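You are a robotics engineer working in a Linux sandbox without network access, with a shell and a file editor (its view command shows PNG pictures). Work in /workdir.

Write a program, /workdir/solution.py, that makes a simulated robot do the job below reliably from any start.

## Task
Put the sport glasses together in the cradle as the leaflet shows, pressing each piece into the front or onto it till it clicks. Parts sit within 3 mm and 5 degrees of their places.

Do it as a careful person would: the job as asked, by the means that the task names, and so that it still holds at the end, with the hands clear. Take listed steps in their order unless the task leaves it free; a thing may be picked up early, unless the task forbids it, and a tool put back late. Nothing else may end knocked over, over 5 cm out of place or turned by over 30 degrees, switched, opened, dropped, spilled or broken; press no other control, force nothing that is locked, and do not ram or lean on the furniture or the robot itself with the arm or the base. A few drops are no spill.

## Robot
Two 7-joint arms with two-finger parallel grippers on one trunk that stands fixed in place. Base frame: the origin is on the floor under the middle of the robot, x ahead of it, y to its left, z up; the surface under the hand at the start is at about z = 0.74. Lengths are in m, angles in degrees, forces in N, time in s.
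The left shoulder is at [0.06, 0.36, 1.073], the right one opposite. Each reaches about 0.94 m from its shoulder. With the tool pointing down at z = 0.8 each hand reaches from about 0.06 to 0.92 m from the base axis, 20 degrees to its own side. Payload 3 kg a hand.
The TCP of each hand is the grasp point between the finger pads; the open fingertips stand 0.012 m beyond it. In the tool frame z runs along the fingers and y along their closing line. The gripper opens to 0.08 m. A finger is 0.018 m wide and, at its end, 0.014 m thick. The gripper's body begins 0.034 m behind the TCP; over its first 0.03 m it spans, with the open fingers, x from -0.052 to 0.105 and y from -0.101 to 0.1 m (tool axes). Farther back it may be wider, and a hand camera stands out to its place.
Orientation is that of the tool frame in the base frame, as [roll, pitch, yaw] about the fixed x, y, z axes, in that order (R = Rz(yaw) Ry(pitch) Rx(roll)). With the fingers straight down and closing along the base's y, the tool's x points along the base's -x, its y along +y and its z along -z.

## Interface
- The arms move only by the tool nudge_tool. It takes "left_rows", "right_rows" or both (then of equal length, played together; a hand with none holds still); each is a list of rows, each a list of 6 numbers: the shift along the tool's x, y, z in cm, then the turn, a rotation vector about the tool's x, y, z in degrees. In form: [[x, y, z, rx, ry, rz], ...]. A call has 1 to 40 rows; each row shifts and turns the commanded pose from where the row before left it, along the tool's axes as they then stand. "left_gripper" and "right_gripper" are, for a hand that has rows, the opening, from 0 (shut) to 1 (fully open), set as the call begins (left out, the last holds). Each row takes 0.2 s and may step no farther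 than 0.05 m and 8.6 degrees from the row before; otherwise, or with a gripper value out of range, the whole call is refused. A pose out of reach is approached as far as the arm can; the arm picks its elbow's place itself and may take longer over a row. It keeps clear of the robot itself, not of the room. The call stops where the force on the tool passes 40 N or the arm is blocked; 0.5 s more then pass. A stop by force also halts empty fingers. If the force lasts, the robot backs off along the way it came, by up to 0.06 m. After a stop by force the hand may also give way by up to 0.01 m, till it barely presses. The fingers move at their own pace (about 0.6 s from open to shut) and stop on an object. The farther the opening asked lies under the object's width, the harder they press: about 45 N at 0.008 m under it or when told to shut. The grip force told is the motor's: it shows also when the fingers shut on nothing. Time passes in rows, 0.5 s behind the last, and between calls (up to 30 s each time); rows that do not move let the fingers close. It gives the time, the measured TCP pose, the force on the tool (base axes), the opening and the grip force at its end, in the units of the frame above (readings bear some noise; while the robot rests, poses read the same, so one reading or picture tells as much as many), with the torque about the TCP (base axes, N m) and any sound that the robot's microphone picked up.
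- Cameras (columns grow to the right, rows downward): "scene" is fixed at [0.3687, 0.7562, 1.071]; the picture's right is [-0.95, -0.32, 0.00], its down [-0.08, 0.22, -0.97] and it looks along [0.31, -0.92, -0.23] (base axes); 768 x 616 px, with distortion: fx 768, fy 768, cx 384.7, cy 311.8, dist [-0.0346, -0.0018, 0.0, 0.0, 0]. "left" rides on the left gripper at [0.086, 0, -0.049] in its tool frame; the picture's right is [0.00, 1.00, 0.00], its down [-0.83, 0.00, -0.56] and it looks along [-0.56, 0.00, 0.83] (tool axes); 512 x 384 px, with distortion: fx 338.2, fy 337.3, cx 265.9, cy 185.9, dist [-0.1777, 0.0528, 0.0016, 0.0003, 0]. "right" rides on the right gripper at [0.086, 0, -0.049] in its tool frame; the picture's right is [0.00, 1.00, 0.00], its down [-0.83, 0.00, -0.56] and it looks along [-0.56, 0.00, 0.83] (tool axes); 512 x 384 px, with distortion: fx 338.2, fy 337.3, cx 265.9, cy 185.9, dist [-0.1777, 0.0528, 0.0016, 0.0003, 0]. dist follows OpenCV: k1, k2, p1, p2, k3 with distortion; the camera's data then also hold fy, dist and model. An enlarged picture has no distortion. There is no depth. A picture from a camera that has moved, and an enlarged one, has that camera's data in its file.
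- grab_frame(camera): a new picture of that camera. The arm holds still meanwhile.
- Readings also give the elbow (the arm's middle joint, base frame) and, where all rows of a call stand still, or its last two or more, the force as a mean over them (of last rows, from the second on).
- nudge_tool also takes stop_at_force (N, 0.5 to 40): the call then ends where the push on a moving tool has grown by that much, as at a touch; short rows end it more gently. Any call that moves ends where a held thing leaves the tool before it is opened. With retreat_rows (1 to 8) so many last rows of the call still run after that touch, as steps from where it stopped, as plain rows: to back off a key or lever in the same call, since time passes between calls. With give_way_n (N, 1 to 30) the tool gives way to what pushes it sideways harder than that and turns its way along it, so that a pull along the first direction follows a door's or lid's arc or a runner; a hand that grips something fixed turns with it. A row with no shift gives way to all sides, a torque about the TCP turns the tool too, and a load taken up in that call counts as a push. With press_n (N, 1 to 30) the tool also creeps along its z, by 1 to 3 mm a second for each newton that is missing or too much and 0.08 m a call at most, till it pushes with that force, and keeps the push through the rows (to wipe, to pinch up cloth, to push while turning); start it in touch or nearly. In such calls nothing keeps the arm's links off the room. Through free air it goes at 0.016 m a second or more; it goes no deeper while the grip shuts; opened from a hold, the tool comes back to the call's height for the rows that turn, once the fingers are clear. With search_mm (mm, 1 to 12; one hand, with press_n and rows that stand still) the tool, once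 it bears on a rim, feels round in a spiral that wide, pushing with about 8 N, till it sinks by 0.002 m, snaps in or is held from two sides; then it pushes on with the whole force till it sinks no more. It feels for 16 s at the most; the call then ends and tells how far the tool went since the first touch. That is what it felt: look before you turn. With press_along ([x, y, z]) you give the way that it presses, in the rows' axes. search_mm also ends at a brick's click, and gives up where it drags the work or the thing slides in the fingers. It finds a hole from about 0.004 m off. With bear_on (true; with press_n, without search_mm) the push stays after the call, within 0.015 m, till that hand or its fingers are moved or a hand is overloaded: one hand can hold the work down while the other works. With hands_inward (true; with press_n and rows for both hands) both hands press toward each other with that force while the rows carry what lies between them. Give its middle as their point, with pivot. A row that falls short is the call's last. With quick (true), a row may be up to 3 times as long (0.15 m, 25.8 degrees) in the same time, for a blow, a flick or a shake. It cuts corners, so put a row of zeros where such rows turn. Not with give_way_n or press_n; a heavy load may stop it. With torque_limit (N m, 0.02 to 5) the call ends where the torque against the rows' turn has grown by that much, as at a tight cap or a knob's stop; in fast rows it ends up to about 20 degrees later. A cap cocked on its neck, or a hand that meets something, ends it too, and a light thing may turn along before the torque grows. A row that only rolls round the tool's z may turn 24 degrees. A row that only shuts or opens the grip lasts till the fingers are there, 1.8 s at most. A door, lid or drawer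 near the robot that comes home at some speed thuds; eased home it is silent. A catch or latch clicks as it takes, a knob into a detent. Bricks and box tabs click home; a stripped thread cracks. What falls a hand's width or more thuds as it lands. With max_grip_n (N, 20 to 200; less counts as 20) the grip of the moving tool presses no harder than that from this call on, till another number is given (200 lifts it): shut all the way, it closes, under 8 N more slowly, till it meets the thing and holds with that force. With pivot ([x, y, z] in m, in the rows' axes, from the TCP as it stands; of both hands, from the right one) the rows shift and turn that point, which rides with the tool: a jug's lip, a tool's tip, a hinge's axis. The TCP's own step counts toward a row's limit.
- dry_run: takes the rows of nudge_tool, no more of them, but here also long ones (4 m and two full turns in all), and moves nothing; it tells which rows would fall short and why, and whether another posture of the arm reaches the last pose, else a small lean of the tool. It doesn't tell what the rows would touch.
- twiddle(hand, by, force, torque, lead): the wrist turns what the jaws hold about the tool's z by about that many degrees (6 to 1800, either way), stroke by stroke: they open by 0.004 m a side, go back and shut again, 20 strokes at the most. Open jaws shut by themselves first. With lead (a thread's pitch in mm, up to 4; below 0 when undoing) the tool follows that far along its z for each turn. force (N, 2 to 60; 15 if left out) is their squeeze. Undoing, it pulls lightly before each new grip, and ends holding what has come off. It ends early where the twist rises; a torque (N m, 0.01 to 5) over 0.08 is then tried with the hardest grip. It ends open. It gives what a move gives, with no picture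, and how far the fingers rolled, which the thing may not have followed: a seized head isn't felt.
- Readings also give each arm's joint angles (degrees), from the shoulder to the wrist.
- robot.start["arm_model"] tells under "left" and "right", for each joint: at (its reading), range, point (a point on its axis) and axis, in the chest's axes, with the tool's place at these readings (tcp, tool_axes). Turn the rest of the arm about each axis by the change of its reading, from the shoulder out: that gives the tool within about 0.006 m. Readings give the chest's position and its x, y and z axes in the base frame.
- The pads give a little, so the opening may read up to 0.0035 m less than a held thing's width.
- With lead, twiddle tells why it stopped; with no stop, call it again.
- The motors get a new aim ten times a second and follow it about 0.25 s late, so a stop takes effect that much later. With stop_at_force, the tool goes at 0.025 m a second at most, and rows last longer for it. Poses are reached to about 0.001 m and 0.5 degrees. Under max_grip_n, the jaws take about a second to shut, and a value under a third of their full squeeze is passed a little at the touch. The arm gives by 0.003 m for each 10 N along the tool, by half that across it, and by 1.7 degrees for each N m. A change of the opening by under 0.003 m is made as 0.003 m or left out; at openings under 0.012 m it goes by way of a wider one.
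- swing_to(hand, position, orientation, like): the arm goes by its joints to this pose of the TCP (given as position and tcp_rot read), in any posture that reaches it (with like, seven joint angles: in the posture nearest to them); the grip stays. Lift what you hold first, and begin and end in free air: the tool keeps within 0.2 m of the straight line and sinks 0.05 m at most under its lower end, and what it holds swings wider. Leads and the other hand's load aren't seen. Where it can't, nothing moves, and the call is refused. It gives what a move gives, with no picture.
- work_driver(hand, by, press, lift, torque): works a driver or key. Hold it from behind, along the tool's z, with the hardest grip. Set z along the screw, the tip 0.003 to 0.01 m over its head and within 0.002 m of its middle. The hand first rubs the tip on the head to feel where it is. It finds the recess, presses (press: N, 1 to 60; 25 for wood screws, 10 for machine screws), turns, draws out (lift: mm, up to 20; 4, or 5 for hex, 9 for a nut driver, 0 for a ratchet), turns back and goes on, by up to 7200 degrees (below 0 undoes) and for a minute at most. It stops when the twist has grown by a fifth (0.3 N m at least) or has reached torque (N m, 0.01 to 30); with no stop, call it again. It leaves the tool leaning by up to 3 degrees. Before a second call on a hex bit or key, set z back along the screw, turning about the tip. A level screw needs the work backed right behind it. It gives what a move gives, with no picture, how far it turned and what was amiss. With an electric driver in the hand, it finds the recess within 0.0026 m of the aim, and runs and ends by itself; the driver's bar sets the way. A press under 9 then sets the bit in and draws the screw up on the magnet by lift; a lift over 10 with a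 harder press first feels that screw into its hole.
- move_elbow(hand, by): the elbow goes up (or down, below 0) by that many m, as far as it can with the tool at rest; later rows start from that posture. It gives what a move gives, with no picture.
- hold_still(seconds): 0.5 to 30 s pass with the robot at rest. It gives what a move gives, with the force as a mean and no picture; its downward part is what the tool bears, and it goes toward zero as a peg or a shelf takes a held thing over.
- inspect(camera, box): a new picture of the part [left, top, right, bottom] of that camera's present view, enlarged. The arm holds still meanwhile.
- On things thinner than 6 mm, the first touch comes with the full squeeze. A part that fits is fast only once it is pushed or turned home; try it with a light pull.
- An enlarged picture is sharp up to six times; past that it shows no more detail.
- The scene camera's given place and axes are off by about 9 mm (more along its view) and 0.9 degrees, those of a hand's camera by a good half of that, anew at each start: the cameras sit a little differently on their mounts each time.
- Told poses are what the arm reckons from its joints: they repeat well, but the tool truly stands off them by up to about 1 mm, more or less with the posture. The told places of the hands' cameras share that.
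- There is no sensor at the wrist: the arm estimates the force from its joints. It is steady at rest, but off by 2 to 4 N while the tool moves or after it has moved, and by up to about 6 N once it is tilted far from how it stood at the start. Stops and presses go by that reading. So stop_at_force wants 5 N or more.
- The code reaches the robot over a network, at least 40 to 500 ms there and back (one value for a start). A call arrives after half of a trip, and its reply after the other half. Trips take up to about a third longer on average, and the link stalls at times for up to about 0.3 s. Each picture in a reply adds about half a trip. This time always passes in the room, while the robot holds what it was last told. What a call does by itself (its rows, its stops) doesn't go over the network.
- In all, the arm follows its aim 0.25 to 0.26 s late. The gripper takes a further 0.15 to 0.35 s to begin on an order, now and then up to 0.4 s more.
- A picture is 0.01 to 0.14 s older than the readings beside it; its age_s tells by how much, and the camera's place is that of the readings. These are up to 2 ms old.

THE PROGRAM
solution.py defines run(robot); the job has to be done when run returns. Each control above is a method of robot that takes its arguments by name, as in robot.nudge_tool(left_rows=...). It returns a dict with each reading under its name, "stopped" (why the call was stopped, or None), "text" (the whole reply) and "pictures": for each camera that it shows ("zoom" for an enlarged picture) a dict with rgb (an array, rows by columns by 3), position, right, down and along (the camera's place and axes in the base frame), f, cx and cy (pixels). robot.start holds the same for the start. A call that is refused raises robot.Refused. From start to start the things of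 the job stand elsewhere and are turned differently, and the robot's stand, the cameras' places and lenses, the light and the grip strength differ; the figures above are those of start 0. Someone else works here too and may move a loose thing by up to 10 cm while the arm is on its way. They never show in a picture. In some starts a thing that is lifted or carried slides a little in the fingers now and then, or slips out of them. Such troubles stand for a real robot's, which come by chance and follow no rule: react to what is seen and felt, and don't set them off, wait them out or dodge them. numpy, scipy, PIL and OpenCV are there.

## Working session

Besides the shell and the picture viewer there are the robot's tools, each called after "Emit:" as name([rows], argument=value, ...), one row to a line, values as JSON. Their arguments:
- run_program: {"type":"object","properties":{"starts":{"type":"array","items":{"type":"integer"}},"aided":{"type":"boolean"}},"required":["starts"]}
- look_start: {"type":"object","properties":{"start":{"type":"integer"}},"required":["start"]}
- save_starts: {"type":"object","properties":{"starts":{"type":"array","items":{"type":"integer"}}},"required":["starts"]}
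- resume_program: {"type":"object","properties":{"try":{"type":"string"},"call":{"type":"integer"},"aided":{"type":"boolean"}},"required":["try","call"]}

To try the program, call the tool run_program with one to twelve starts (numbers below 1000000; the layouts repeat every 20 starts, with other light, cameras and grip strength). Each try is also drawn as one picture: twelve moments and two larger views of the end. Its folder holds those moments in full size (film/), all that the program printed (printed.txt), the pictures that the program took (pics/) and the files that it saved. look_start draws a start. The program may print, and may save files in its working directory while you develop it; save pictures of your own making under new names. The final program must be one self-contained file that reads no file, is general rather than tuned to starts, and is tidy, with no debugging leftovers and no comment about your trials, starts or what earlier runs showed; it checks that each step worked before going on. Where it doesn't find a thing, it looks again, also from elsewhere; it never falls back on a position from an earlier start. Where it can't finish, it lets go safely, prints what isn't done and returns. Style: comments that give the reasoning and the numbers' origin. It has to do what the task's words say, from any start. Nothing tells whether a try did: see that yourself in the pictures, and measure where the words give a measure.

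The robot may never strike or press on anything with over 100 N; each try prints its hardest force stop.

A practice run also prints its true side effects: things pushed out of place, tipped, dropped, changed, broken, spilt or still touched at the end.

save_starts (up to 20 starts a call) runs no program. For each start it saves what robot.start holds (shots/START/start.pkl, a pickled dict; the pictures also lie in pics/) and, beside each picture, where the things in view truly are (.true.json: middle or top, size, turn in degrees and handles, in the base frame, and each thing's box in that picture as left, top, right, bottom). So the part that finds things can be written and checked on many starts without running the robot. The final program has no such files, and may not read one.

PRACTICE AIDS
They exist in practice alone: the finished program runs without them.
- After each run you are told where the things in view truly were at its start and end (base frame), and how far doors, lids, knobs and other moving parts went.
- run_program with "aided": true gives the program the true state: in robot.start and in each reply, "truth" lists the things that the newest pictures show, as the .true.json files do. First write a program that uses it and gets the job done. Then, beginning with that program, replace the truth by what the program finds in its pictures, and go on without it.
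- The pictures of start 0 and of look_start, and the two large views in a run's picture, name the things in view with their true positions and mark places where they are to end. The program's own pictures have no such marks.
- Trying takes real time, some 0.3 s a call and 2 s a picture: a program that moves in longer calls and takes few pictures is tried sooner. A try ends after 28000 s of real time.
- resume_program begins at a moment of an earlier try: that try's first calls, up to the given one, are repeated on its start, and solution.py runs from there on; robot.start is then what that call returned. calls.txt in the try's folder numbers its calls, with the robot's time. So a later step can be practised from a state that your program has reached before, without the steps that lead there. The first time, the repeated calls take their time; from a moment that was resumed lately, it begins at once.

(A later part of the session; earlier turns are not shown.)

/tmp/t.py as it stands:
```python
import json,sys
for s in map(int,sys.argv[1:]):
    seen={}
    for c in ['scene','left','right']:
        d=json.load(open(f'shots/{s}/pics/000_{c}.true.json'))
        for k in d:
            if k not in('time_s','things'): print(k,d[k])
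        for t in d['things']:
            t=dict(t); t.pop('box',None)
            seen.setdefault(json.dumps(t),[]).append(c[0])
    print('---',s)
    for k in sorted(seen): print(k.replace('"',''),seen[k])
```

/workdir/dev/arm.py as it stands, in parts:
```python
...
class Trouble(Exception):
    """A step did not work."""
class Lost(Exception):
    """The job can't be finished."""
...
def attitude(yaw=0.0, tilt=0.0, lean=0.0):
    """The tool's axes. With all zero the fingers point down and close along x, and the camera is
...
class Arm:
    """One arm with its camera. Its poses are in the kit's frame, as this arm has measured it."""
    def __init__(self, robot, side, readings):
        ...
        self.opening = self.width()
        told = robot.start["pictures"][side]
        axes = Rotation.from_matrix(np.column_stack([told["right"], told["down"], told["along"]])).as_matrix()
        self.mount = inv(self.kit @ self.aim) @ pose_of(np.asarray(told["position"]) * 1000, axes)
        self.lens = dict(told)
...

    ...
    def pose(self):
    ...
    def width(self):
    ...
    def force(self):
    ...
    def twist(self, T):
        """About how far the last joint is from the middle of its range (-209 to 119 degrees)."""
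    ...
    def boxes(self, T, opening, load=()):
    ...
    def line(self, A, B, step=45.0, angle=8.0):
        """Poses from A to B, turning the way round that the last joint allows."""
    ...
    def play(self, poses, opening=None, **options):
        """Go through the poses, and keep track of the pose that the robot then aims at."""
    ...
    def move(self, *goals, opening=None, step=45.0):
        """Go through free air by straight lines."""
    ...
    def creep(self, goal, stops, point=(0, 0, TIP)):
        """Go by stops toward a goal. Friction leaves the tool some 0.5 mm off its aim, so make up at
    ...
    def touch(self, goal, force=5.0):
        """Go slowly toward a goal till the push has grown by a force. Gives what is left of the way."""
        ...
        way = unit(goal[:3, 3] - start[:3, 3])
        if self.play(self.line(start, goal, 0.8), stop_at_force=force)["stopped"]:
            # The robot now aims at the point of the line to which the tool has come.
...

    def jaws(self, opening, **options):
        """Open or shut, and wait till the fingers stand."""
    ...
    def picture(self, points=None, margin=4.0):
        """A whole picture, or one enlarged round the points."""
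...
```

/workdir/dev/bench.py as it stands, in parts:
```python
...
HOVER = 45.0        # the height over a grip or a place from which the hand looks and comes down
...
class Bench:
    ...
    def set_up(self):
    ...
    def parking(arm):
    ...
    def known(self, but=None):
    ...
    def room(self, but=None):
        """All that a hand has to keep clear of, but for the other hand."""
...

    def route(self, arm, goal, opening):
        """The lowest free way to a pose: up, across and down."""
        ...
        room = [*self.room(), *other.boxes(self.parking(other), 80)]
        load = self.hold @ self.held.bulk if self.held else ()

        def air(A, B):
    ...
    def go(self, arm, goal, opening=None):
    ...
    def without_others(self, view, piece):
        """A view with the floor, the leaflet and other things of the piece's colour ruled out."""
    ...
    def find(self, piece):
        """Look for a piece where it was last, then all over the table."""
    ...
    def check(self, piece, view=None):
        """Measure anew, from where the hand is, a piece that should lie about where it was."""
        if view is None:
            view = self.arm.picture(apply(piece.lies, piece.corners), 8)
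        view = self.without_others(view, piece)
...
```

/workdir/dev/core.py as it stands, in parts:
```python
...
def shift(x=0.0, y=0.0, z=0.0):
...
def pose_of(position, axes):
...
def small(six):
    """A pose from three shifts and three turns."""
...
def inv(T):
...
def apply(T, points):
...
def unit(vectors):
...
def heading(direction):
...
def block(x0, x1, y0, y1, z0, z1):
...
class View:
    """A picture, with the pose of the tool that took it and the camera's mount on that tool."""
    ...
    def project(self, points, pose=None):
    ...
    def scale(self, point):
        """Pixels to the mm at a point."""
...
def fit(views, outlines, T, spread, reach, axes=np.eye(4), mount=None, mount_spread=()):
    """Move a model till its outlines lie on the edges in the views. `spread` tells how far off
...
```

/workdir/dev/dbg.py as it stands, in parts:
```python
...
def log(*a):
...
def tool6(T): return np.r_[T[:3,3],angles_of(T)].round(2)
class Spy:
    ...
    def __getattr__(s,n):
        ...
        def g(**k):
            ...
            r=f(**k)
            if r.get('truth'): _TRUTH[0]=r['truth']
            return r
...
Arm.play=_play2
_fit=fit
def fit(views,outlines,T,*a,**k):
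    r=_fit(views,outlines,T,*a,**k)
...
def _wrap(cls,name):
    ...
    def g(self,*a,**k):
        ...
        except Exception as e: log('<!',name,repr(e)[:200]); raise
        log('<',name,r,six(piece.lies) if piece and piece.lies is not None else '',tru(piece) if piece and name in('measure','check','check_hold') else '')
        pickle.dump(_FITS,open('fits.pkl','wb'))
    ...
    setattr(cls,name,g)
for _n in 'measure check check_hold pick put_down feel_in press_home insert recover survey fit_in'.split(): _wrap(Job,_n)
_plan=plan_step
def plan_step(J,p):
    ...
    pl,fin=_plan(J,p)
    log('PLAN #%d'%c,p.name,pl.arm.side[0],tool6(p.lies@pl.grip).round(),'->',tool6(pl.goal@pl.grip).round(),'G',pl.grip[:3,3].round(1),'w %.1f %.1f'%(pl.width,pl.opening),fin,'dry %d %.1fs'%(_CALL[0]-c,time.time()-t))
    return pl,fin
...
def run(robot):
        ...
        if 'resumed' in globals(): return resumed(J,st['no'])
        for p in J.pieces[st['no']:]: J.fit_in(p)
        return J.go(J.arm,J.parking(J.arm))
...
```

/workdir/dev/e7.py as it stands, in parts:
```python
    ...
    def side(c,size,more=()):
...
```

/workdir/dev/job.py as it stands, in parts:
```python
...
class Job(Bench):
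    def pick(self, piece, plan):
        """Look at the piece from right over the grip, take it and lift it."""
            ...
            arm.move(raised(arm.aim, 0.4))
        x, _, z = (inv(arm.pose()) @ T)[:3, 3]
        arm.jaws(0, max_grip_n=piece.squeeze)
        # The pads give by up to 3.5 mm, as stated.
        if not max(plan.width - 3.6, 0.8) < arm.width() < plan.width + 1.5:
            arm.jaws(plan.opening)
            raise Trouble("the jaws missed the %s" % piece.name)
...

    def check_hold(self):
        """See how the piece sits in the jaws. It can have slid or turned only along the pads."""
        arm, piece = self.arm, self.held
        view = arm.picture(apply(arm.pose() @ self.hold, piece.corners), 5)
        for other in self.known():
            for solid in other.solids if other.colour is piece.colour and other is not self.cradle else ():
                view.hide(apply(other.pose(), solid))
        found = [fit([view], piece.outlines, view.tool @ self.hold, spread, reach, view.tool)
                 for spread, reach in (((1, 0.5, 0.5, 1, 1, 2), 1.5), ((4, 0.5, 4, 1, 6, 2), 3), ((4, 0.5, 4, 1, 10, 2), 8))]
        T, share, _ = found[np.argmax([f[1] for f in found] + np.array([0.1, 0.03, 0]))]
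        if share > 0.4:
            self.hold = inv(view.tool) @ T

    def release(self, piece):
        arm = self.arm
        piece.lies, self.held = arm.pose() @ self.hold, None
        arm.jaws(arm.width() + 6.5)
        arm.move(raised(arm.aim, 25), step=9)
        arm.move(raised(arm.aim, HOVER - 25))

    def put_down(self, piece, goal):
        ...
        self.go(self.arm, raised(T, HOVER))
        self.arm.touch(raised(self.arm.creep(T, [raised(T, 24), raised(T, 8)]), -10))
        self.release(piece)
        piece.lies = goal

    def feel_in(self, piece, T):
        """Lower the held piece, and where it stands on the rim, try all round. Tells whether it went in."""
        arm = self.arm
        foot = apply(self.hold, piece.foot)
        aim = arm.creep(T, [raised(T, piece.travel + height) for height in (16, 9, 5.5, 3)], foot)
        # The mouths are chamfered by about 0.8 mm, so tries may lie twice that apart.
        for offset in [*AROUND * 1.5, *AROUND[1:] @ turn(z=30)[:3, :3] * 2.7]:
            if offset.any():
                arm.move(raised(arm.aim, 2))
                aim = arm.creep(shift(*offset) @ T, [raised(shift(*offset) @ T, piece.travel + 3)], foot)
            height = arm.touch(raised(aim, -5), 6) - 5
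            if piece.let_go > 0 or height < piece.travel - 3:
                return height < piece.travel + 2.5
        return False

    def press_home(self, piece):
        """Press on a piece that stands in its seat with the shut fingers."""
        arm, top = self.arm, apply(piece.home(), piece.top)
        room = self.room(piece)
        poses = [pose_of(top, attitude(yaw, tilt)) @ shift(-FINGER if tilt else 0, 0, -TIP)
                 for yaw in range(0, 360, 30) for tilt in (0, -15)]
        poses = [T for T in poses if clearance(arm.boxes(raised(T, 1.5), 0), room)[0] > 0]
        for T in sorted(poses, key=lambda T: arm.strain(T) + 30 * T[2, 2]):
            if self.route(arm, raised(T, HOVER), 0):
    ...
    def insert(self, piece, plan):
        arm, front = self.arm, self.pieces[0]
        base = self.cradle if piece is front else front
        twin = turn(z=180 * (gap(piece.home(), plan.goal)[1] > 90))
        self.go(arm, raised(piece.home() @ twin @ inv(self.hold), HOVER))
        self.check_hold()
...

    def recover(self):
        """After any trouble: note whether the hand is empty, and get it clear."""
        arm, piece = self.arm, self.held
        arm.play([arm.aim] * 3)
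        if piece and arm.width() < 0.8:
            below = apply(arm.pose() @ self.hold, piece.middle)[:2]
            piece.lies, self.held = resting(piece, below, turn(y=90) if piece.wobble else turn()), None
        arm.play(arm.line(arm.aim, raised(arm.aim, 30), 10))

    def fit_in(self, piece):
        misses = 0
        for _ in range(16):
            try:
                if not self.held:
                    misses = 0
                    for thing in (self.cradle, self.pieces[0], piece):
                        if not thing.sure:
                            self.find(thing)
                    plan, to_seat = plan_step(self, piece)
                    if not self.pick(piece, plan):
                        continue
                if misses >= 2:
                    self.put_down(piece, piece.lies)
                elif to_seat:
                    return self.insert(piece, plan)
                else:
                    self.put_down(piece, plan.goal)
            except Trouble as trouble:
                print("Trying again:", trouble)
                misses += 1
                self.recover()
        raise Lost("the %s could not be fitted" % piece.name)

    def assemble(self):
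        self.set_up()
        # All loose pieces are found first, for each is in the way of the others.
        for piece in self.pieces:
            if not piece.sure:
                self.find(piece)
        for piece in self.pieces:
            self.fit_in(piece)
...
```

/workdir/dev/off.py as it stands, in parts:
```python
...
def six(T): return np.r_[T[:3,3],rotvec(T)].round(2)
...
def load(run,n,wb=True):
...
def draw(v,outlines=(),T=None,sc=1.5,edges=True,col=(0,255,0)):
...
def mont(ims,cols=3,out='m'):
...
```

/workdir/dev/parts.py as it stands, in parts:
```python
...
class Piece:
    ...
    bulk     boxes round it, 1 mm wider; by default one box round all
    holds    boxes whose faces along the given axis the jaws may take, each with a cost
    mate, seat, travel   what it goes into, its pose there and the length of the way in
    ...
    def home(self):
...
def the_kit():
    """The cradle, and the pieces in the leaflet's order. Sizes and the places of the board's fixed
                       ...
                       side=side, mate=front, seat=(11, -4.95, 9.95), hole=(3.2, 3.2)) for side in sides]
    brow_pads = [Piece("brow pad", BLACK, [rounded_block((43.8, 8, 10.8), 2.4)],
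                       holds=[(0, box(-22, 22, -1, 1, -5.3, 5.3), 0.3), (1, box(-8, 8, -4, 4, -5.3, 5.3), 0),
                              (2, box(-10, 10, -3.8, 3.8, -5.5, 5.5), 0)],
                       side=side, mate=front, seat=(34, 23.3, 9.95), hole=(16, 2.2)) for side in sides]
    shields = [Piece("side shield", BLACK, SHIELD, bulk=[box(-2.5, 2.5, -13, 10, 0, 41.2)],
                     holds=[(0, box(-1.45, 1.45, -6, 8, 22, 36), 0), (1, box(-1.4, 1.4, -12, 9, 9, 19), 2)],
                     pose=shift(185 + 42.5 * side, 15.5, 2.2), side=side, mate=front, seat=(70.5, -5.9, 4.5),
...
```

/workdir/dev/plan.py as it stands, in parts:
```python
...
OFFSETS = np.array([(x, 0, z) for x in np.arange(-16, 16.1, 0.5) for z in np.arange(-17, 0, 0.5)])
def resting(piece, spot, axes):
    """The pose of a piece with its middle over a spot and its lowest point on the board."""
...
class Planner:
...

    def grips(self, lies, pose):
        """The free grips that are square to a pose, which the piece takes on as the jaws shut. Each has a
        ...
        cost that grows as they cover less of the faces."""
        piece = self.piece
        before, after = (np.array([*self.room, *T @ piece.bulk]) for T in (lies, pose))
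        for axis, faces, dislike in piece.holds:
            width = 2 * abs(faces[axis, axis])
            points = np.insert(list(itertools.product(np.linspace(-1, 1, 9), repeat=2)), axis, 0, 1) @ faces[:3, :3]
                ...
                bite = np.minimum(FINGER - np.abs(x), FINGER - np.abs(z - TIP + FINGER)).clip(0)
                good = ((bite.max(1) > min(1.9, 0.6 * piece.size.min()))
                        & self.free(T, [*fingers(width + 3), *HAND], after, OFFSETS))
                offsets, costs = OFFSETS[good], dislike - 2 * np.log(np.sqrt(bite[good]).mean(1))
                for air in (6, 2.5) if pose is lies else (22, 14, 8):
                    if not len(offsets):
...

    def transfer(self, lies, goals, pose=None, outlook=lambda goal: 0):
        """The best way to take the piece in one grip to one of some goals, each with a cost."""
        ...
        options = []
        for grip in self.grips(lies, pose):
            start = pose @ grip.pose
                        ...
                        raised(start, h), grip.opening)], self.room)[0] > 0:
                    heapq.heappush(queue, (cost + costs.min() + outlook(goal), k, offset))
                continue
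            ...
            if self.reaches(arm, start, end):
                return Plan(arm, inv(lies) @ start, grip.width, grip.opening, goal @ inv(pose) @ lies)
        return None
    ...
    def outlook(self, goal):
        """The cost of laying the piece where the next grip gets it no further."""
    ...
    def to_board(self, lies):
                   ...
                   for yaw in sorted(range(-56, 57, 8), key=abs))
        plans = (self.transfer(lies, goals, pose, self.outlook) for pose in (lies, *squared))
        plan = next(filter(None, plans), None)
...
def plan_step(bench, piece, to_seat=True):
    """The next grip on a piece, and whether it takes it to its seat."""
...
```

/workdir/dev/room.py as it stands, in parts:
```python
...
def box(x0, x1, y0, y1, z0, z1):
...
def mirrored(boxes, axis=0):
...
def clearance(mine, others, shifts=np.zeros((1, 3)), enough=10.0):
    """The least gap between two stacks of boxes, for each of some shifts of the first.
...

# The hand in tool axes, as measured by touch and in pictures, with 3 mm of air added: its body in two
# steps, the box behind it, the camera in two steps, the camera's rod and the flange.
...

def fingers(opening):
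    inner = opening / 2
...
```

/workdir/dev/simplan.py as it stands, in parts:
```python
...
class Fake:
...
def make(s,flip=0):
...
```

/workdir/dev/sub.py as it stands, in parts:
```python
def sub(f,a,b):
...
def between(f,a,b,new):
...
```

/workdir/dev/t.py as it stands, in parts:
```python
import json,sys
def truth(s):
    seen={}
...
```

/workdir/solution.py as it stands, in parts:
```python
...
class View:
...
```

```bash
cd /workdir/dev && cat > handpic.py <<'E'
from simplan import *
EXTRA=[]
def over(s,side,sc=2.2):
    J=Job(Fake(s)); p=J.arms[0].robot.start['pictures']['scene']; a=J.arms[side]
    v=View(p,pose_of(np.array(p['position'])*1000,np.column_stack([p['right'],p['down'],p['along']])),np.eye(4))
    T=a.kit@a.pose(); c=v.project(apply(T,(0,0,-90))); k=v.scale(T[:3,3]); sc=1.3/k
    M=np.array([[sc,0,200-sc*c[0]],[0,sc,190-sc*c[1]]]); im=cv2.warpAffine(v.rgb.astype(np.uint8),M,(400,380),flags=cv2.INTER_CUBIC)
    for b in a.boxes(a.pose(),80):
        q=v.project(apply(a.kit@b,block(-1,1,-1,1,-1,1)))@M[:,:2].T+M[:,2]
        cv2.polylines(im,[cv2.convexHull(q.astype(np.int32))],True,(255,0,0))
    d=inv(T)@v.pose; cv2.putText(im,'%d %d az %.0f'%(s,side,heading(d[:3,3])),(4,16),0,0.5,(255,255,0),1)
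    return im,c,k,heading(d[:3,3])
L=[(s,i,*over(s,i)) for s in range(20) for i in (0,1)]
L=[l for l in L if 100<l[3][0]<670 and 100<l[3][1]<520]
L.sort(key=lambda l:l[5]); print([(l[0],l[1],round(l[5]),round(l[4],1)) for l in L])
mont([L[int(i)][2] for i in np.linspace(0,len(L)-1,6)],3)
E
python3 handpic.py
```

```text
[(9, 1, -75, np.float64(1.2)), (8, 0, -69, np.float64(0.7)), (18, 0, -60, np.float64(0.7)), (8, 1, -54, np.float64(1.1)), (18, 1, -47, np.float64(1.2)), (19, 0, 50, np.float64(0.9)), (16, 1, 62, np.float64(0.6)), (10, 0, 64, np.float64(0.7)), (17, 1, 67, np.float64(0.7)), (3, 0, 71, np.float64(0.8)), (10, 1, 71, np.float64(0.5)), (19, 1, 75, np.float64(0.6)), (0, 1, 76, np.float64(0.7)), (3, 1, 77, np.float64(0.6)), (11, 0, 81, np.float64(1.2)), (2, 0, 83, np.float64(0.8)), (2, 1, 84, np.float64(0.6)), (14, 1, 89, np.float64(0.7)), (14, 0, 97, np.float64(1.2))]
```

View /workdir/v/m.png

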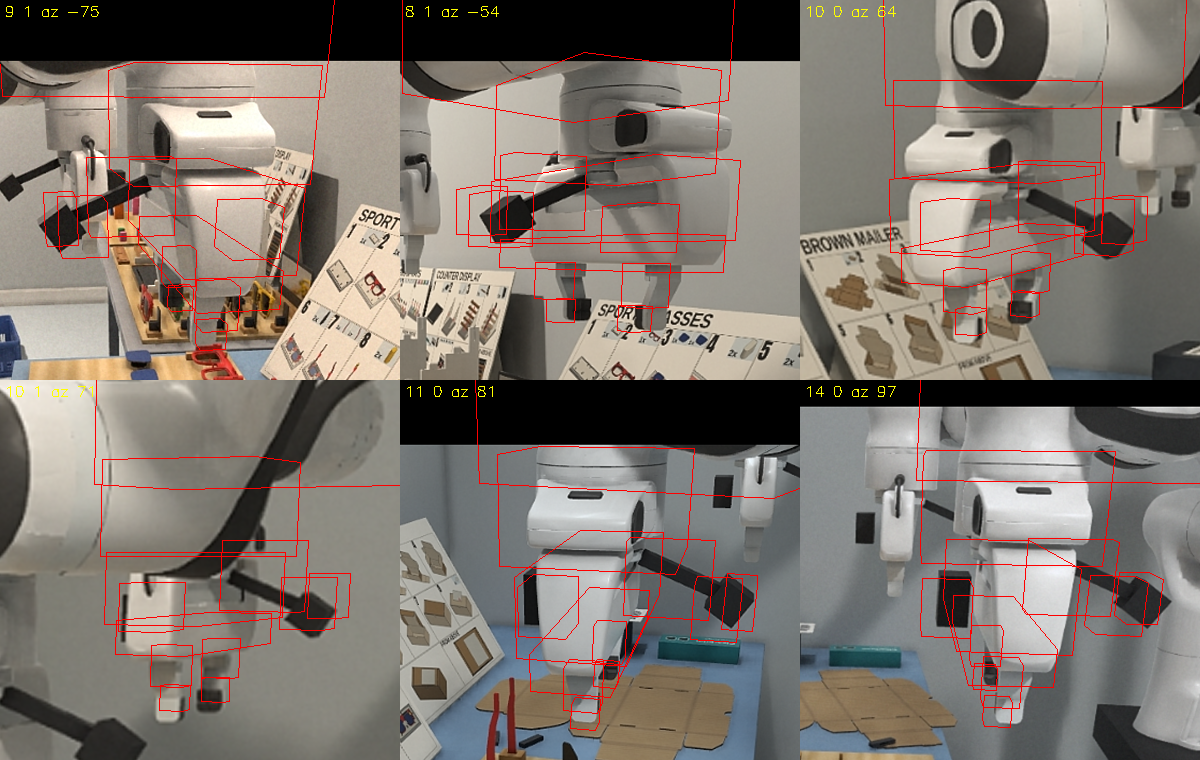

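```bash
cd /workdir/dev && python3 - <<'E'
from sub import *
between('room.py','# The hand in tool axes','def fingers','''# The hand in tool axes, as measured by touch and in pictures, with 3 mm of air added: its body in three
# steps, the box behind it, the camera in two steps, the camera's rod, the flange and its handle.
HAND = [box(-23, 23, -105, 105, -50, -31), box(-29, 29, -105, 105, -70, -45), box(-35, 35, -105, 105, -103, -65),
        box(-55.5, -20, -24, 24, -90, -44), box(69, 101, -18, 18, -85, -47.5), box(90, 111, -18, 18, -88, -56),
        box(20, 80, -10, 10, -112, -60), box(-47, 47, -47, 47, -170, -100), box(-42, 42, -105, 105, -145, -100)]


''')
sub('parts.py','''(2, box(-10, 10, -3.8, 3.8, -5.5, 5.5), 0)],''','''(2, box(-10, 10, -3.8, 3.8, -5.5, 5.5), 0),
                              *((axis, end, 2) for axis in (1, 2) for end in mirrored([box(12, 21, -4, 4, -5.5, 5.5)]))],''')
sub('parts.py','''9, 19), 2)]''','''9, 19), 1.5)]''')
sub('parts.py','''the jaws may take, each with a cost''','''the jaws may take, each with a cost;
             from 2 on they serve only to fetch the piece''')
sub('plan.py','def grips(self, lies, pose):','def grips(self, lies, pose, fetching):')
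sub('plan.py','''in piece.holds:
''','''in (hold for hold in piece.holds if fetching or hold[2] < 2):
''')
sub('plan.py','''pose=None, outlook=lambda goal: 0):''','''pose=None, fetching=False):''')
sub('plan.py','self.grips(lies, pose):','self.grips(lies, pose, fetching):')
sub('plan.py','+ outlook(goal), k','+ (fetching and self.outlook(goal)), k')
sub('plan.py','pose, self.outlook) for','pose, True) for')
E
export OMP_NUM_THREADS=1; (timeout 550 python3 simplan.py vb 13 9 3 4 > /tmp/o1 2>&1 &  timeout 550 python3 simplan.py vb 18 12 15 8 11 > /tmp/o2 2>&1; wait); cat /tmp/o1 /tmp/o2| sed -E 's/ +/ /g; s/\. / /g; s/\.\]/]/g; s/f: l: l: n: n://' | grep -v "True"
```

```text
brow r [ 259 -215 4 8 0 0] -> [ 40 -155 12 45 0 0] G [0 8.5 0 ] w 44.0 56.0 False 3.2s
brow l [ 45 -160 15 -135 50 0] -> [ 33 -162 15 -45 -27 0] G [ 0 11.1 7 ] w 44.0 56.0 False 1.7s
brow r [ 124 178 6 -172 15 -0] -> [ 46 -161 15 45 15 0] G [ 1.2 10.6 -8.5] w 44.0 80 False 6.8s
brow r [ 34 -151 15 53 50 0] -> [ 47 -162 15 45 -27 0] G [-0 11.1 7 ] w 44.0 56.0 False 1.5s
13  b:RLL b:RRR s: s: t:(e)(e) t: e: e: 20s
brow r [ 210 -102 16 123 -35 0] -> [ 33 -148 15 45 42 0] G [ 0 11.9 6.5] w 44.0 56.0 False 1.5s
brow r [191 33 15 13 -5 0] -> [ 24 -139 15 45 -5 -0] G [-23.1 11.1 0 ] w 11.0 16.0 False 5.4s
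brow r [ 35 -160 15 135 50 0] -> [ 47 -162 15 45 -27 0] G [ 0 11.1 7 ] w 44.0 56.0 False 1.6s
9  b:RR b:RRR s: s: t:(e) t: e: e: 12s
brow l [ 5 -126 15 -155 50 0] -> [ -47 -162 15 -45 -27 0] G [ 0 11.1 7 ] w 44.0 56.0 False 2.5s
brow r [ 95 120 12 29 0 0] -> [ -40 -155 12 45 0 0] G [0 8.5 0 ] w 44.0 56.0 False 7.6s
brow l [ -35 -160 15 -135 50 0] -> [ -47 -162 15 -45 -27 0] G [ 0 11.1 7 ] w 44.0 56.0 False 1.9s
3  b:LL b:RLL s: s: t: t: e: e: 14s
brow l [ 313 -106 6 -63 0 0] -> [ -0 -155 12 -45 0 0] G [0 8.5 0 ] w 44.0 56.0 False 8.0s
brow r [ -5 -160 15 135 50 0] -> [ 7 -162 15 45 -27 0] G [ 0 11.1 7 ] w 44.0 56.0 False 1.9s
brow l [112 91 16 -91 -30 0] -> [ -4 -159 16 -45 -30 0] G [ 0 11.9 -6.3] w 44.0 56.0 False 6.0s
brow l [ 5 -150 15 -45 50 -0] -> [ -7 -162 15 -45 -27 -0] G [ 0 11.1 7 ] w 44.0 56.0 False 1.6s
4  b:LRR b:LLL s: s: t: t: e: e: 19s
brow r [-116 -173 15 58 45 0] -> [ 7 -162 16 45 -32 0] G [ 0 11.3 7.1] w 44.0 56.0 False 1.5s
brow r [198 60 15 176 15 0] -> [ 6 -161 15 45 15 0] G [ 2.4 10.6 -8.2] w 44.0 80 False 17.5s
brow r [ -6 -152 15 61 50 0] -> [ 7 -162 15 45 -27 0] G [ 0 11.1 7 ] w 44.0 56.0 False 1.5s
18  b:RR b:RRR s: s: t: t: e: e: 22s
brow l [ -79 -124 15 74 50 0] -> [ -7 -162 15 -45 -27 0] G [ 0 11.1 7 ] w 44.0 56.0 False 1.6s
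brow l [ 177 -16 12 -118 0 0] -> [ -1 -156 12 -45 0 0] G [0 8.5 1.5] w 44.0 56.0 False 7.3s
brow r [ -5 -160 15 135 50 0] -> [ 7 -162 15 45 -27 0] G [ 0 11.1 7 ] w 44.0 56.0 False 1.7s
12  b:LL b:LRR s: s: t:(e) t: e: e: 14s
brow l [-160 -70 16 -61 -30 0] -> [ 10 -155 15 -90 47 -0] G [ 0 11.9 6.3] w 44.0 56.0 False 1.8s
brow r [165 43 15 172 5 0] -> [ 2 -157 15 45 5 0] G [ 3.1 10.8 -0 ] w 11.0 23.0 False 6.2s
brow r [ -5 -160 15 135 50 -0] -> [ 7 -162 15 45 -27 0] G [ 0 11.1 7 ] w 44.0 56.0 False 1.7s
15  b:LL b:RRL s: s: t:(e) t: e: e: 13s
brow l [ -54 -100 12 5 -0 0] -> [ 0 -155 12 -45 -0 0] G [0 8.5 0 ] w 44.0 56.0 False 5.1s
brow l [ 5 -150 15 -45 50 0] -> [ -7 -162 15 -45 -27 0] G [ 0 11.1 7 ] w 44.0 56.0 False 1.5s
brow r [ 87 118 12 37 -0 0] -> [ -2 -153 12 45 -0 0] G [ 2.5 8.5 -0 ] w 11.0 23.0 False 6.8s
brow l [ 5 -150 15 -45 50 0] -> [ -7 -162 15 -45 -27 0] G [ 0 11.1 7 ] w 44.0 56.0 False 1.6s
8  b:LLR b:RLL s: s: t:(e) t: e: e: 19s
brow r [328 99 4 -26 0 0] -> [ -0 -155 12 45 0 0] G [0 8.5 0 ] w 44.0 56.0 False 3.4s
brow l [ 5 -160 15 -135 50 0] -> [ -7 -162 15 -45 -27 0] G [ 0 11.1 7 ] w 44.0 56.0 False 1.9s
brow r [322 154 4 105 0 0] -> [ -2 -153 12 45 -0 0] G [ 2.5 8.5 -0 ] w 11.0 23.0 False 3.2s
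brow l [ 5 -150 15 -45 45 0] -> [ -7 -162 16 -45 -32 -0] G [ 0 11.3 7.1] w 44.0 56.0 False 1.7s
11  b:RLL b:RLL s: s: t:(e)(e) t: e: e: 16s
```

```bash
cd /workdir/dev && cat > /tmp/c.py <<'E'
import sys; sys.path.insert(0,'/workdir/dev')
from simplan import *
for s,yaws in ((18,(12,192)),(13,(16,196))):
    J=make(s); p=J.pieces[6]; room=J.room(p)
    for yaw in yaws:
      for tilt in (-25,-20,-15,-10,-5,0,5,10,15,20,25,30):
        o='%d %4d %3d'%(s,yaw,tilt)
        for x in (-11,0,11):
            T=pose_of(p.lies[:3,3]+(0,0,11.3),attitude(yaw,tilt))@shift(x)
            B=[*fingers(49),*HAND]
            C=np.array([[clearance([T@b],[r])[0] for r in room[2:]] for b in B]); i,j=np.unravel_index(C.argmin(),C.shape)
            o+=' | %5.1f %2d %s'%(C.min(),i-4,room[2+j][:3,3].round().astype(int))
        if any(float(q.split()[0])>-2.5 for q in o.split('|')[1:]): print(o)
E
OMP_NUM_THREADS=1 python3 /tmp/c.py
```

```text
18   12 -10 | -10.5  7 [221  90 121] |  -1.6  0 [142  14  23] |  -3.5  0 [228  14  23]
18   12  -5 | -14.3  7 [221  90 121] |  -9.7  7 [221  90 121] |  -0.2  0 [142  14  23]
18  192   5 |  -0.2  0 [142  14  23] |  -9.7  7 [221  90 121] | -14.3  7 [221  90 121]
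18  192  10 |  -3.5  0 [228  14  23] |  -1.6  0 [142  14  23] | -10.5  7 [221  90 121]
13   16  30 | -20.3  3 [-20 300 116] |  -9.4  3 [-20 300 116] |  -0.8  4 [147  92 101]
13  196  10 | -12.3  3 [143  95  77] |  -1.7  5 [-20 300 116] | -10.0  5 [-20 300 116]
13  196  15 | -18.1  3 [143  95  77] |  -8.1  3 [143  95  77] |   0.7  5 [-20 300 116]
```

```bash
cd /workdir/dev && python3 - <<'E'
from sub import *
sub('room.py','-50, -31)','-50, -32)')
sub('room.py','with 3 mm of air','with 2 to 3 mm of air')
sub('plan.py','''0.6 * piece.size.min()))
''','''0.6 * piece.size.min())) & (square | (abs(OFFSETS[:, 0]) < 3))
''')
sub('plan.py','''        piece = self.piece
        before''','''        piece, square = self.piece, pose is lies
        before''')
sub('plan.py','if pose is lies else (22, 14, 8):','if square else (6, 14, 22):')
sub('plan.py','grip.width, grip.opening, goal @','grip.width if pose is lies else None, grip.opening,\n                            goal @')
sub('dbg.py',"'w %.1f %.1f'%","'w %s %.1f'%")
E
export OMP_NUM_THREADS=1; (timeout 550 python3 simplan.py vb 13 > /tmp/o1 2>&1 &  timeout 550 python3 simplan.py vb 18 > /tmp/o2 2>&1; wait); cat /tmp/o1 /tmp/o2| sed -E 's/ +/ /g; s/\. / /g; s/\.\]/]/g; s/f: l: l: n: n://' | grep -v "True"
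```

```text
brow r [ 259 -215 4 8 0 0] -> [ 40 -155 12 45 0 0] G [0 8.5 0 ] w 44.0 56.0 False 2.9s
brow l [ 45 -160 15 -135 50 0] -> [ 33 -162 15 -45 -27 0] G [ 0 11.1 7 ] w 44.0 56.0 False 1.4s
brow r [125 168 4 -8 -5 0] -> [ 41 -156 13 45 -5 0] G [-0.5 9.4 1.2] w None 56.0 False 12.9s
brow l [ 47 -158 15 -111 50 0] -> [ 33 -162 15 -45 -27 0] G [ 0 11.1 7 ] w 44.0 56.0 False 1.5s
13  b:RLL b:RLR s: s: t:(e)(e) t: e: e: 25s
brow r [-116 -173 15 58 45 0] -> [ 7 -162 16 45 -32 0] G [ 0 11.3 7.1] w 44.0 56.0 False 1.5s
brow r [199 41 14 12 -5 0] -> [ 7 -162 14 45 -5 0] G [ 0 10.1 10.4] w 44.0 49.0 False 6.1s
brow l [ 5 -160 15 -135 50 0] -> [ -7 -162 15 -45 -27 0] G [ 0 11.1 7 ] w 44.0 56.0 False 1.6s
18  b:RR b:RLL s: s: t: t: e: e: 11s
```

```bash
cd /workdir/dev && python3 - <<'E'
from sub import *
between('core.py','def fit(','    rest = inv(pivot)','''def fit(views, outlines, T, spread, reach, pivot=None, slack=1.0, mount=None, mount_spread=()):
    """Move a model till its outlines lie on the edges in the views. `spread` tells how far off
    the pose may be along and about the pivot's axes, `reach` how many mm to look for the edges at
    first. With `mount`, the camera's mount is fitted as well; else all views but the last may
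    shift by `slack`, the arm's stated error. Gives the pose, the share of the outline that lies
    on an edge, and the mount."""
    spreads = np.r_[spread, np.full(3 * len(views) - 3, slack) if mount is None else mount_spread]
    x = np.zeros(len(spreads))
    pivot = shift(*T[:3, 3]) if pivot is None else pivot
''')
E
cat > holdtest.py <<'E'
from off import *
import re
cr,P=the_kit(); ims=[]
for r in sys.argv[2:]:
    r='/workdir/runs/'+r; F=pickle.load(open(r+'/fits.pkl','rb')); seen=set()
    for l in open(r+'/log.txt'):
        m=re.match(r"   fit check_hold \['p(\d+)'\] \[([^]]*)\]",l)
        if not m or m[1] in seen: continue
        seen.add(m[1]); T=small(np.array(m[2].split(),float)); v=load(r,int(m[1])); p=P[[f[2] for f in F if f[0][0]==v.name][0]]
        if p.name[0] not in sys.argv[1]: continue
        y=v.tool[:3,1]; x=unit(np.cross(y,T[:3,2])); pv=pose_of(apply(v.tool,(0,0,6)),np.column_stack([x,y,np.cross(x,y)]))
        o=p.name[:4]+' '+v.name
        for sp,re_ in (((0,.5,2,1,0,2),3),((0,.5,2,1,6,2),3),((4,.5,4,1,6,2),3)):
            U,sh,_=fit([v],p.outlines,T,sp,re_,pv); D=inv(pv)@U@inv(T)@pv; o+=' | %.2f %s'%(sh,' '.join('%4.1f'%a for a in six(D)))
            if sp[0]==0 and sp[4]: ims.append(draw(v,p.outlines,U,sc=.6))
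        print(o)
mont(ims[:15],5)
E
python3 holdtest.py flnb 015_start2 015_start13
```

```text
fron p0154 | 0.98  0.0  0.0 -0.5 -0.1  0.0  0.2 | 0.97  0.0  0.0 -0.5 -0.1 -0.1  0.2 | 0.98  0.3  0.1 -0.5 -0.1 -0.1  0.3
lens p0185 | 0.72  0.0 -0.1  0.4 -0.6 -0.0 -0.1 | 0.85  0.0 -0.1  0.1  0.1 -0.7 -0.6 | 0.90 -0.3 -0.1  0.5  0.0 -0.3 -0.5
lens p0220 | 0.43  0.0  0.1  0.1 -0.6  0.0  0.5 | 0.78 -0.0 -0.2  0.0 -0.1 -0.9 -0.3 | 0.79  0.1 -0.2 -0.0 -0.1 -1.0 -0.3
nose p0371 | 0.80  0.0 -0.1  0.4 -0.3 -0.0  0.4 | 0.80  0.0 -0.1  0.4 -0.3  0.1  0.3 | 0.82  0.5  0.0  0.1 -0.2 -2.7  0.2
nose p0549 | 1.00 -0.0  0.0  0.0  0.0  0.0 -0.2 | 0.98  0.0 -0.0  0.1  0.1  1.0 -0.2 | 0.98 -0.1 -0.1  0.2  0.1  0.6 -0.2
nose p0596 | 0.95 -0.0  0.1  0.1  0.0  0.0  0.3 | 0.96 -0.0  0.1  0.1  0.1  0.5  0.4 | 0.96 -0.2  0.1  0.2  0.0 -0.1  0.3
nose p0678 | 0.95  0.0 -0.1  0.1 -0.1 -0.0 -0.3 | 0.95  0.0 -0.1  0.1 -0.1 -0.1 -0.2 | 0.96  0.1 -0.1  0.0 -0.1  0.3 -0.2
brow p0778 | 0.64  0.0 -0.1  1.5 -0.2  0.0  0.5 | 0.64  0.0 -0.1  1.5 -0.2  0.0  0.5 | 1.00  3.0  0.1 -0.7  0.1 -2.0  0.2
brow p0825 | 0.98  0.0  0.0 -0.0 -0.1  0.0  0.1 | 0.98 -0.0  0.0 -0.0 -0.1 -0.0  0.1 | 0.98 -0.0  0.0  0.0 -0.0  0.0  0.2
brow p0911 | 0.64  0.0 -0.1  0.2 -0.0 -0.0  0.5 | 0.66 -0.0 -0.0  0.1 -0.0 -0.3  0.6 | 0.97  2.3  0.2 -1.7  0.2 -2.1  0.4
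brow p0958 | 0.00 -0.0 -0.0  0.0  0.0  0.0 -0.0 | 0.00 -0.0 -0.0  0.0  0.0  0.0 -0.0 | 0.00 -0.0 -0.0  0.0  0.0  0.0 -0.0
fron p0137 | 0.95  0.0  0.1 -0.0 -0.3 -0.0 -0.1 | 0.94  0.0  0.1 -0.0 -0.2  0.1  0.0 | 0.95 -0.2  0.1  0.0 -0.3  0.2 -0.1
lens p0168 | 0.48  0.0  0.0 -1.0  0.1 -0.0  0.4 | 0.63  0.0  0.2 -0.7 -0.5  1.9 -0.2 | 0.78  0.8  0.2 -1.1 -0.3  1.4 -0.1
lens p0203 | 0.43 -0.0  0.2 -0.1  0.3  0.0  0.1 | 0.47 -0.0  0.0 -0.4 -0.1 -1.1  0.8 | 0.49 -0.5  0.2  0.3 -0.1  0.1  0.5
nose p0310 | 0.97  0.0  0.1 -0.2 -0.1 -0.0  0.4 | 0.95  0.0 -0.0 -0.1 -0.1  1.9  0.4 | 0.95 -0.4  0.1  0.1 -0.0  0.3  0.4
nose p0426 | 0.53  0.0  0.3  0.2  0.2 -0.0 -0.2 | 0.83 -0.0  0.1  0.3  0.2  4.5  0.1 | 0.96  1.1  0.1 -0.2  0.3 -3.0  0.0
brow p0535 | 0.68 -0.0  0.1  0.2  0.0  0.0 -0.3 | 0.65  0.0  0.1  0.1  0.0 -0.2 -0.2 | 0.86  2.5 -0.0 -1.8 -0.1 -2.5  0.0
brow p0582 | 0.85  0.0 -0.1 -0.0 -0.0 -0.0  0.2 | 0.82  0.0 -0.1 -0.1 -0.0 -0.2  0.1 | 0.91 -1.2 -0.0  1.0 -0.0  1.0 -0.1
brow p0664 | 0.67  0.0  0.1  0.2  0.0  0.0 -0.2 | 0.66  0.0  0.1  0.1  0.0 -0.2 -0.1 | 0.87  2.4 -0.0 -1.6 -0.1 -2.4  0.1
brow p0711 | 0.98 -0.0 -0.0  0.0 -0.0  0.0 -0.1 | 0.95  0.0  0.0 -0.0 -0.0 -0.2  0.0 | 0.92 -1.1  0.0  1.0  0.0  0.9  0.1
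brow p0793 | 0.60 -0.0  0.1  0.5  0.0 -0.0 -0.2 | 0.66  0.0  0.1  0.6  0.0  0.3 -0.2 | 0.86  3.1 -0.0 -1.7 -0.1 -2.3  0.2
brow p0840 | 0.73 -0.0 -0.1 -0.0 -0.1  0.0  0.1 | 0.79  0.0 -0.0 -0.1 -0.1 -0.3  0.1 | 0.97 -1.2  0.0  1.0 -0.2  1.0 -0.1
```

View /workdir/v/m.png

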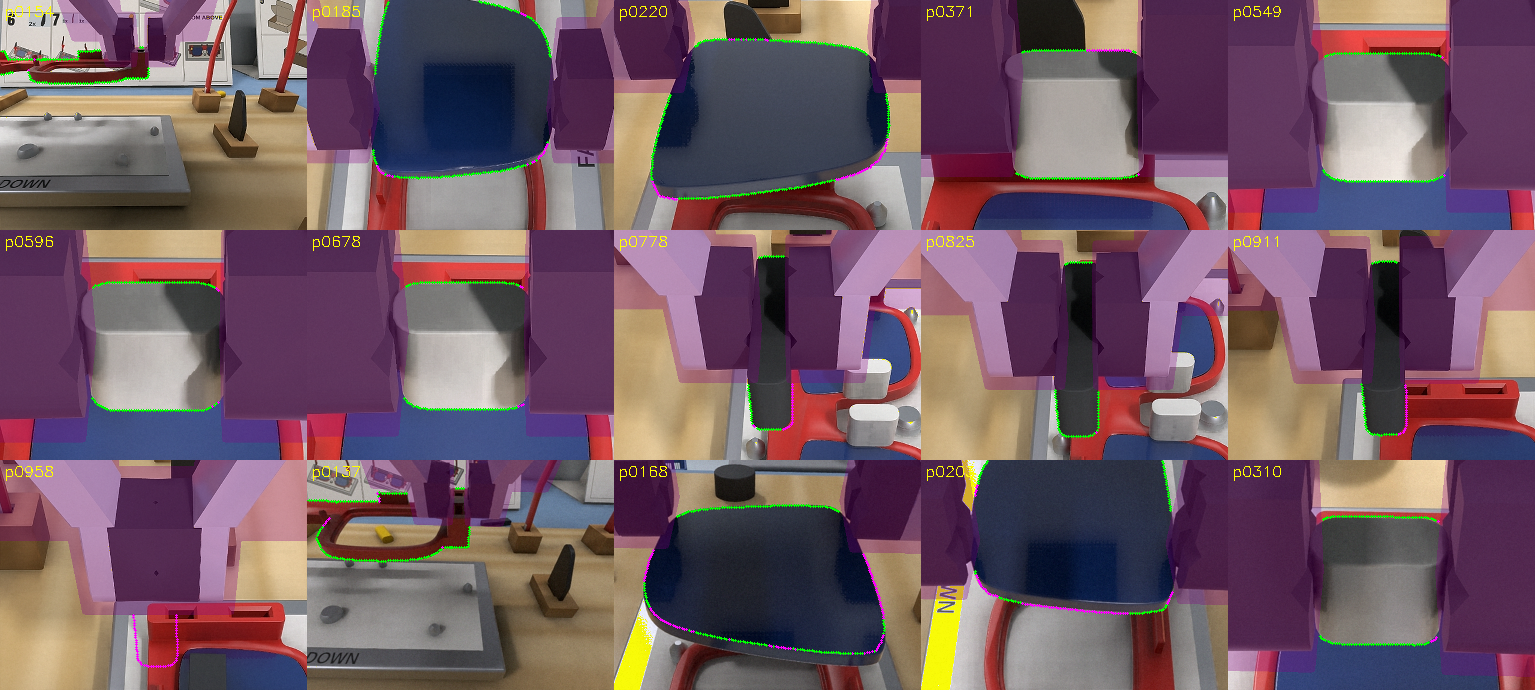

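```bash
cd /workdir/dev && cp job.py job_peck.old && python3 - <<'E'
from sub import *
sub('parts.py','rounded_block((43.8, 8, 10.8), 2.4)','rounded_block((43.8, 7.85, 10.8), 2.4)')
sub('bench.py','apply(piece.lies, piece.corners), 8)','apply(piece.lies, piece.corners), 14)')
sub('job.py','''        x, _, z = (inv(arm.pose()) @ T)[:3, 3]
        arm.jaws(0, max_grip_n=piece.squeeze)
        # The pads give by up to 3.5 mm, as stated.
        if not max(plan.width - 3.6, 0.8) < arm.width() < plan.width + 1.5:''','''        arm.jaws(0, max_grip_n=piece.squeeze)
        x, _, z = (inv(arm.pose()) @ T)[:3, 3]
        # The pads give by up to 3.5 mm, as stated.
        if arm.width() < 0.8 or plan.width and not -3.6 < arm.width() - plan.width < 1.5:''')
between('job.py','    def check_hold','    def release','''    def check_hold(self):
        """See how the piece sits in the jaws. One picture can't tell a shift along the line of sight,
        so a shift is taken to be along the piece's own axis unless nothing else fits."""
        arm, piece = self.arm, self.held
        T = arm.pose() @ self.hold
        view = arm.picture(apply(T, piece.corners), 12)
        for other in self.known():
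            for solid in other.solids if other.colour is piece.colour and other is not self.cradle else ():
                view.hide(apply(other.pose(), solid))
        closing = view.tool[:3, 1]
        across = unit(np.cross(closing, T[:3, 2]))
        pads = pose_of(apply(view.tool, (0, 0, 6)), np.column_stack([across, closing, np.cross(across, closing)]))
        for spread, reach in (((0, 0.5, 2, 1, piece.wobble, 2), 3), ((0, 0.5, 4, 1, 6, 2), 3),
                              ((0, 0.5, 6, 1, 10, 2), 9), ((4, 0.5, 4, 1, 10, 2), 9)):
            seen, share, _ = fit([view], piece.outlines, T, spread, reach, pads)
            if share > 0.55:
                self.hold = inv(view.tool) @ seen
                return

''')
sub('job.py','[raised(T, 24), raised(T, 8)]), -10)','[raised(T, 24), raised(T, 10)]), -10)')
between('job.py','    def feel_in','    def press_home','''    def feel_in(self, piece, T):
        """Lower the held piece, and where it stands on the rim, feel round. Tells whether it went in."""
        arm = self.arm
        stops = [raised(T, piece.travel + height) for height in (16, 9, 5.5, 3)]
        height = arm.touch(raised(arm.creep(T, stops, apply(self.hold, piece.foot)), -5), 6) - 5
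        if piece.let_go > 0 or height < piece.travel - 3:
            return height < piece.travel + 2.5
        arm.play([arm.aim] * 2, press_n=10, search_mm=4, press_along=[float(v) for v in -T[2, :3]])
        return arm.pose()[2, 3] - T[2, 3] < piece.travel - 3

    def sight_post(self, piece, seat, hover):
        """Measure the seat on the end of a fitted temple, from two places beside each other."""
        stub, views = piece.post.solids[-1], []
        for aside in (-35, 35):
            self.arm.move(raised(hover, 15) @ shift(y=aside))
            views.append(self.without_others(self.arm.picture(apply(piece.post.pose(), stub), 10), piece.post))
        outline = Outline(piece.post.solids[-2:], RED.feature, RED.least, only=lambda p: p[:, 2] > 105)
        T, share, _ = fit(views, [outline], piece.post.pose(), (4, 4, 2, 0, 0, 0), 6, slack=0)
        if share < 0.5:
            raise Trouble("the temple's end was not seen")
        return T @ inv(piece.post.pose()) @ seat

''')
between('job.py','        self.go(arm, raised(piece.home() @ twin','        self.release(piece)','''        hover = raised(piece.home() @ twin @ inv(self.hold), HOVER)
        self.go(arm, hover)
        if arm.width() < 0.8:
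            raise Trouble("the %s slipped out" % piece.name)
        self.check_hold()
        if not piece.post and not self.check(base):
            raise Trouble("the %s is not where it was" % base.name)
        seat = self.sight_post(piece, piece.home(), hover) if piece.post else piece.home()
        clicks, unloaded = arm.clicks, arm.force()[2]
        if not self.feel_in(piece, seat @ twin @ inv(self.hold)):
            raise Trouble("the %s did not go in" % piece.name)
        if piece is not front and piece.let_go < 0:
            arm.touch(raised(arm.aim, -piece.travel - 18), np.clip(27 - arm.force()[2] + unloaded, 12, 27))
''')
sub('job.py','''        base = self.cradle if piece is front else front
''','''        base = piece.mate
''')
sub('arm.py','stop_at_force=force)','stop_at_force=float(force))')
between('job.py','    def recover',None,'''    def recover(self):
        """After any trouble: note whether the hand is empty, and get it clear."""
        arm, piece = self.arm, self.held
        arm.play([arm.aim] * 3)
        if piece and arm.width() < 0.8:
            below = apply(arm.pose() @ self.hold, piece.middle)[:2]
            piece.lies, self.held = resting(piece, below, turn(y=90) if piece.wobble else turn()), None
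        if clearance(arm.boxes(raised(arm.aim, -10), arm.width(), self.load()), self.room())[0] < 8:
            arm.play(arm.line(arm.aim, raised(arm.aim, 35), 10))

    def handle(self, piece, to_seat=True):
        """Take a piece to its seat, grip by grip, or just to the front of the board."""
        misses = 0
        for _ in range(16):
            try:
                if not self.held:
                    misses = 0
                    for thing in (self.cradle, self.pieces[0], piece):
                        if not thing.sure:
                            self.find(thing)
                    plan, seats = plan_step(self, piece, to_seat)
                    if not self.pick(piece, plan):
                        continue
                if misses >= 2:
                    self.put_down(piece, piece.lies)
                elif seats:
                    return self.insert(piece, plan)
                else:
                    self.put_down(piece, plan.goal)
                    if not to_seat:
                        return self.find(piece)
            except Trouble as trouble:
                print("Trying again:", trouble)
                misses += 1
                self.recover()
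        raise Lost("the %s could not be fitted" % piece.name)

    def assemble(self):
        self.set_up()
        # All loose pieces are found first, for each is in the way of the others.
        for piece in self.pieces:
            if not piece.sure:
                self.find(piece)
        ear_grips = [piece for piece in self.pieces if piece.post]
        for piece in self.pieces:
            # Fitted temples keep the hand, which is 210 mm wide, from what lies near them.
            for ear_grip in ear_grips if piece is ear_grips[0].post else ():
                if any(np.linalg.norm((ear_grip.lies - other.home())[:2, 3]) < 140 for other in ear_grips):
                    self.handle(ear_grip, to_seat=False)
            self.handle(piece)

    def leave(self):
        """Put down what is still in the hand, and take the hand away."""
        try:
            if self.held:
                self.put_down(self.held, self.held.lies)
            self.go(self.arm, self.parking(self.arm))
        except Trouble as trouble:
            print("The hand is not parked:", trouble)


def run(robot):
    job = Job(robot)
    try:
        job.assemble()
    except (Trouble, Lost, robot.Refused) as reason:
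        print("Giving up: %s. Not fitted: %s." % (reason, ", ".join(p.name for p in job.pieces[1:] if not p.fast)))
    job.leave()
''')
sub('bench.py','''        load = self.hold @ self.held.bulk if self.held else ()
''','''        load = self.load()
''')
sub('bench.py','''    def route(self''','''    def load(self):
        return self.hold @ self.held.bulk if self.held else ()

    def route(self''')
sub('dbg.py','survey fit_in','survey handle sight_post')
sub('dbg.py','J.fit_in(p)','J.handle(p)')
sub('dbg.py',"log('<',name,r,","log('<',name,six(r) if isinstance(r,np.ndarray) else r,")
sub('dbg.py',"""            if r.get('truth')""","""            if n=='dry_run' and any('fall short' in a for a in r): log('   dry #%d'%_CALL[0],str({a:b for a,b in r.items() if a not in('text','truth','pictures')})[:400])
            if 'search_mm' in k: log('   SEARCH',r['text'][-700:].replace('\\n',' | ') if not r.get('truth') else str({a:b for a,b in r.items() if not a.startswith(('left_','right_','chest','text','truth','pict'))}))
            if r.get('truth')""")
sub('dbg.py',"_fit=fit\n","""_reaches=Arm.reaches
def _reaches2(self,*g):
    r=_reaches(self,*g)
    if not r: log('   NOREACH',self.side[0],[list(tool6(T).round().astype(int)[:5].tolist()) for T in g[1::3]],'twist',[round(self.twist(T)) for T in g[1::3]])
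    return r
Arm.reaches=_reaches2
_fit=fit
""")
E
cat > t_off.py <<'E'

_fi=Job.feel_in; _rng=np.random.default_rng(); _once=set()
def _fi2(self,piece,T):
    if piece.no>2 and piece.no%2 and piece.no not in _once:
        _once.add(piece.no); a=_rng.uniform(0,6.28); o=2*np.array([np.cos(a),np.sin(a),0]); log('OFFSET',o); T=shift(*o)@T
    return _fi(self,piece,T)
Job.feel_in=_fi2
E
./build.sh t_off; grep -n "THREADS" ../solution.py | head -2; free -m
```

```text
               total        used        free      shared  buff/cache   available
Mem:            3984         322        3554          13         331        3662
Swap:              0           0           0
```

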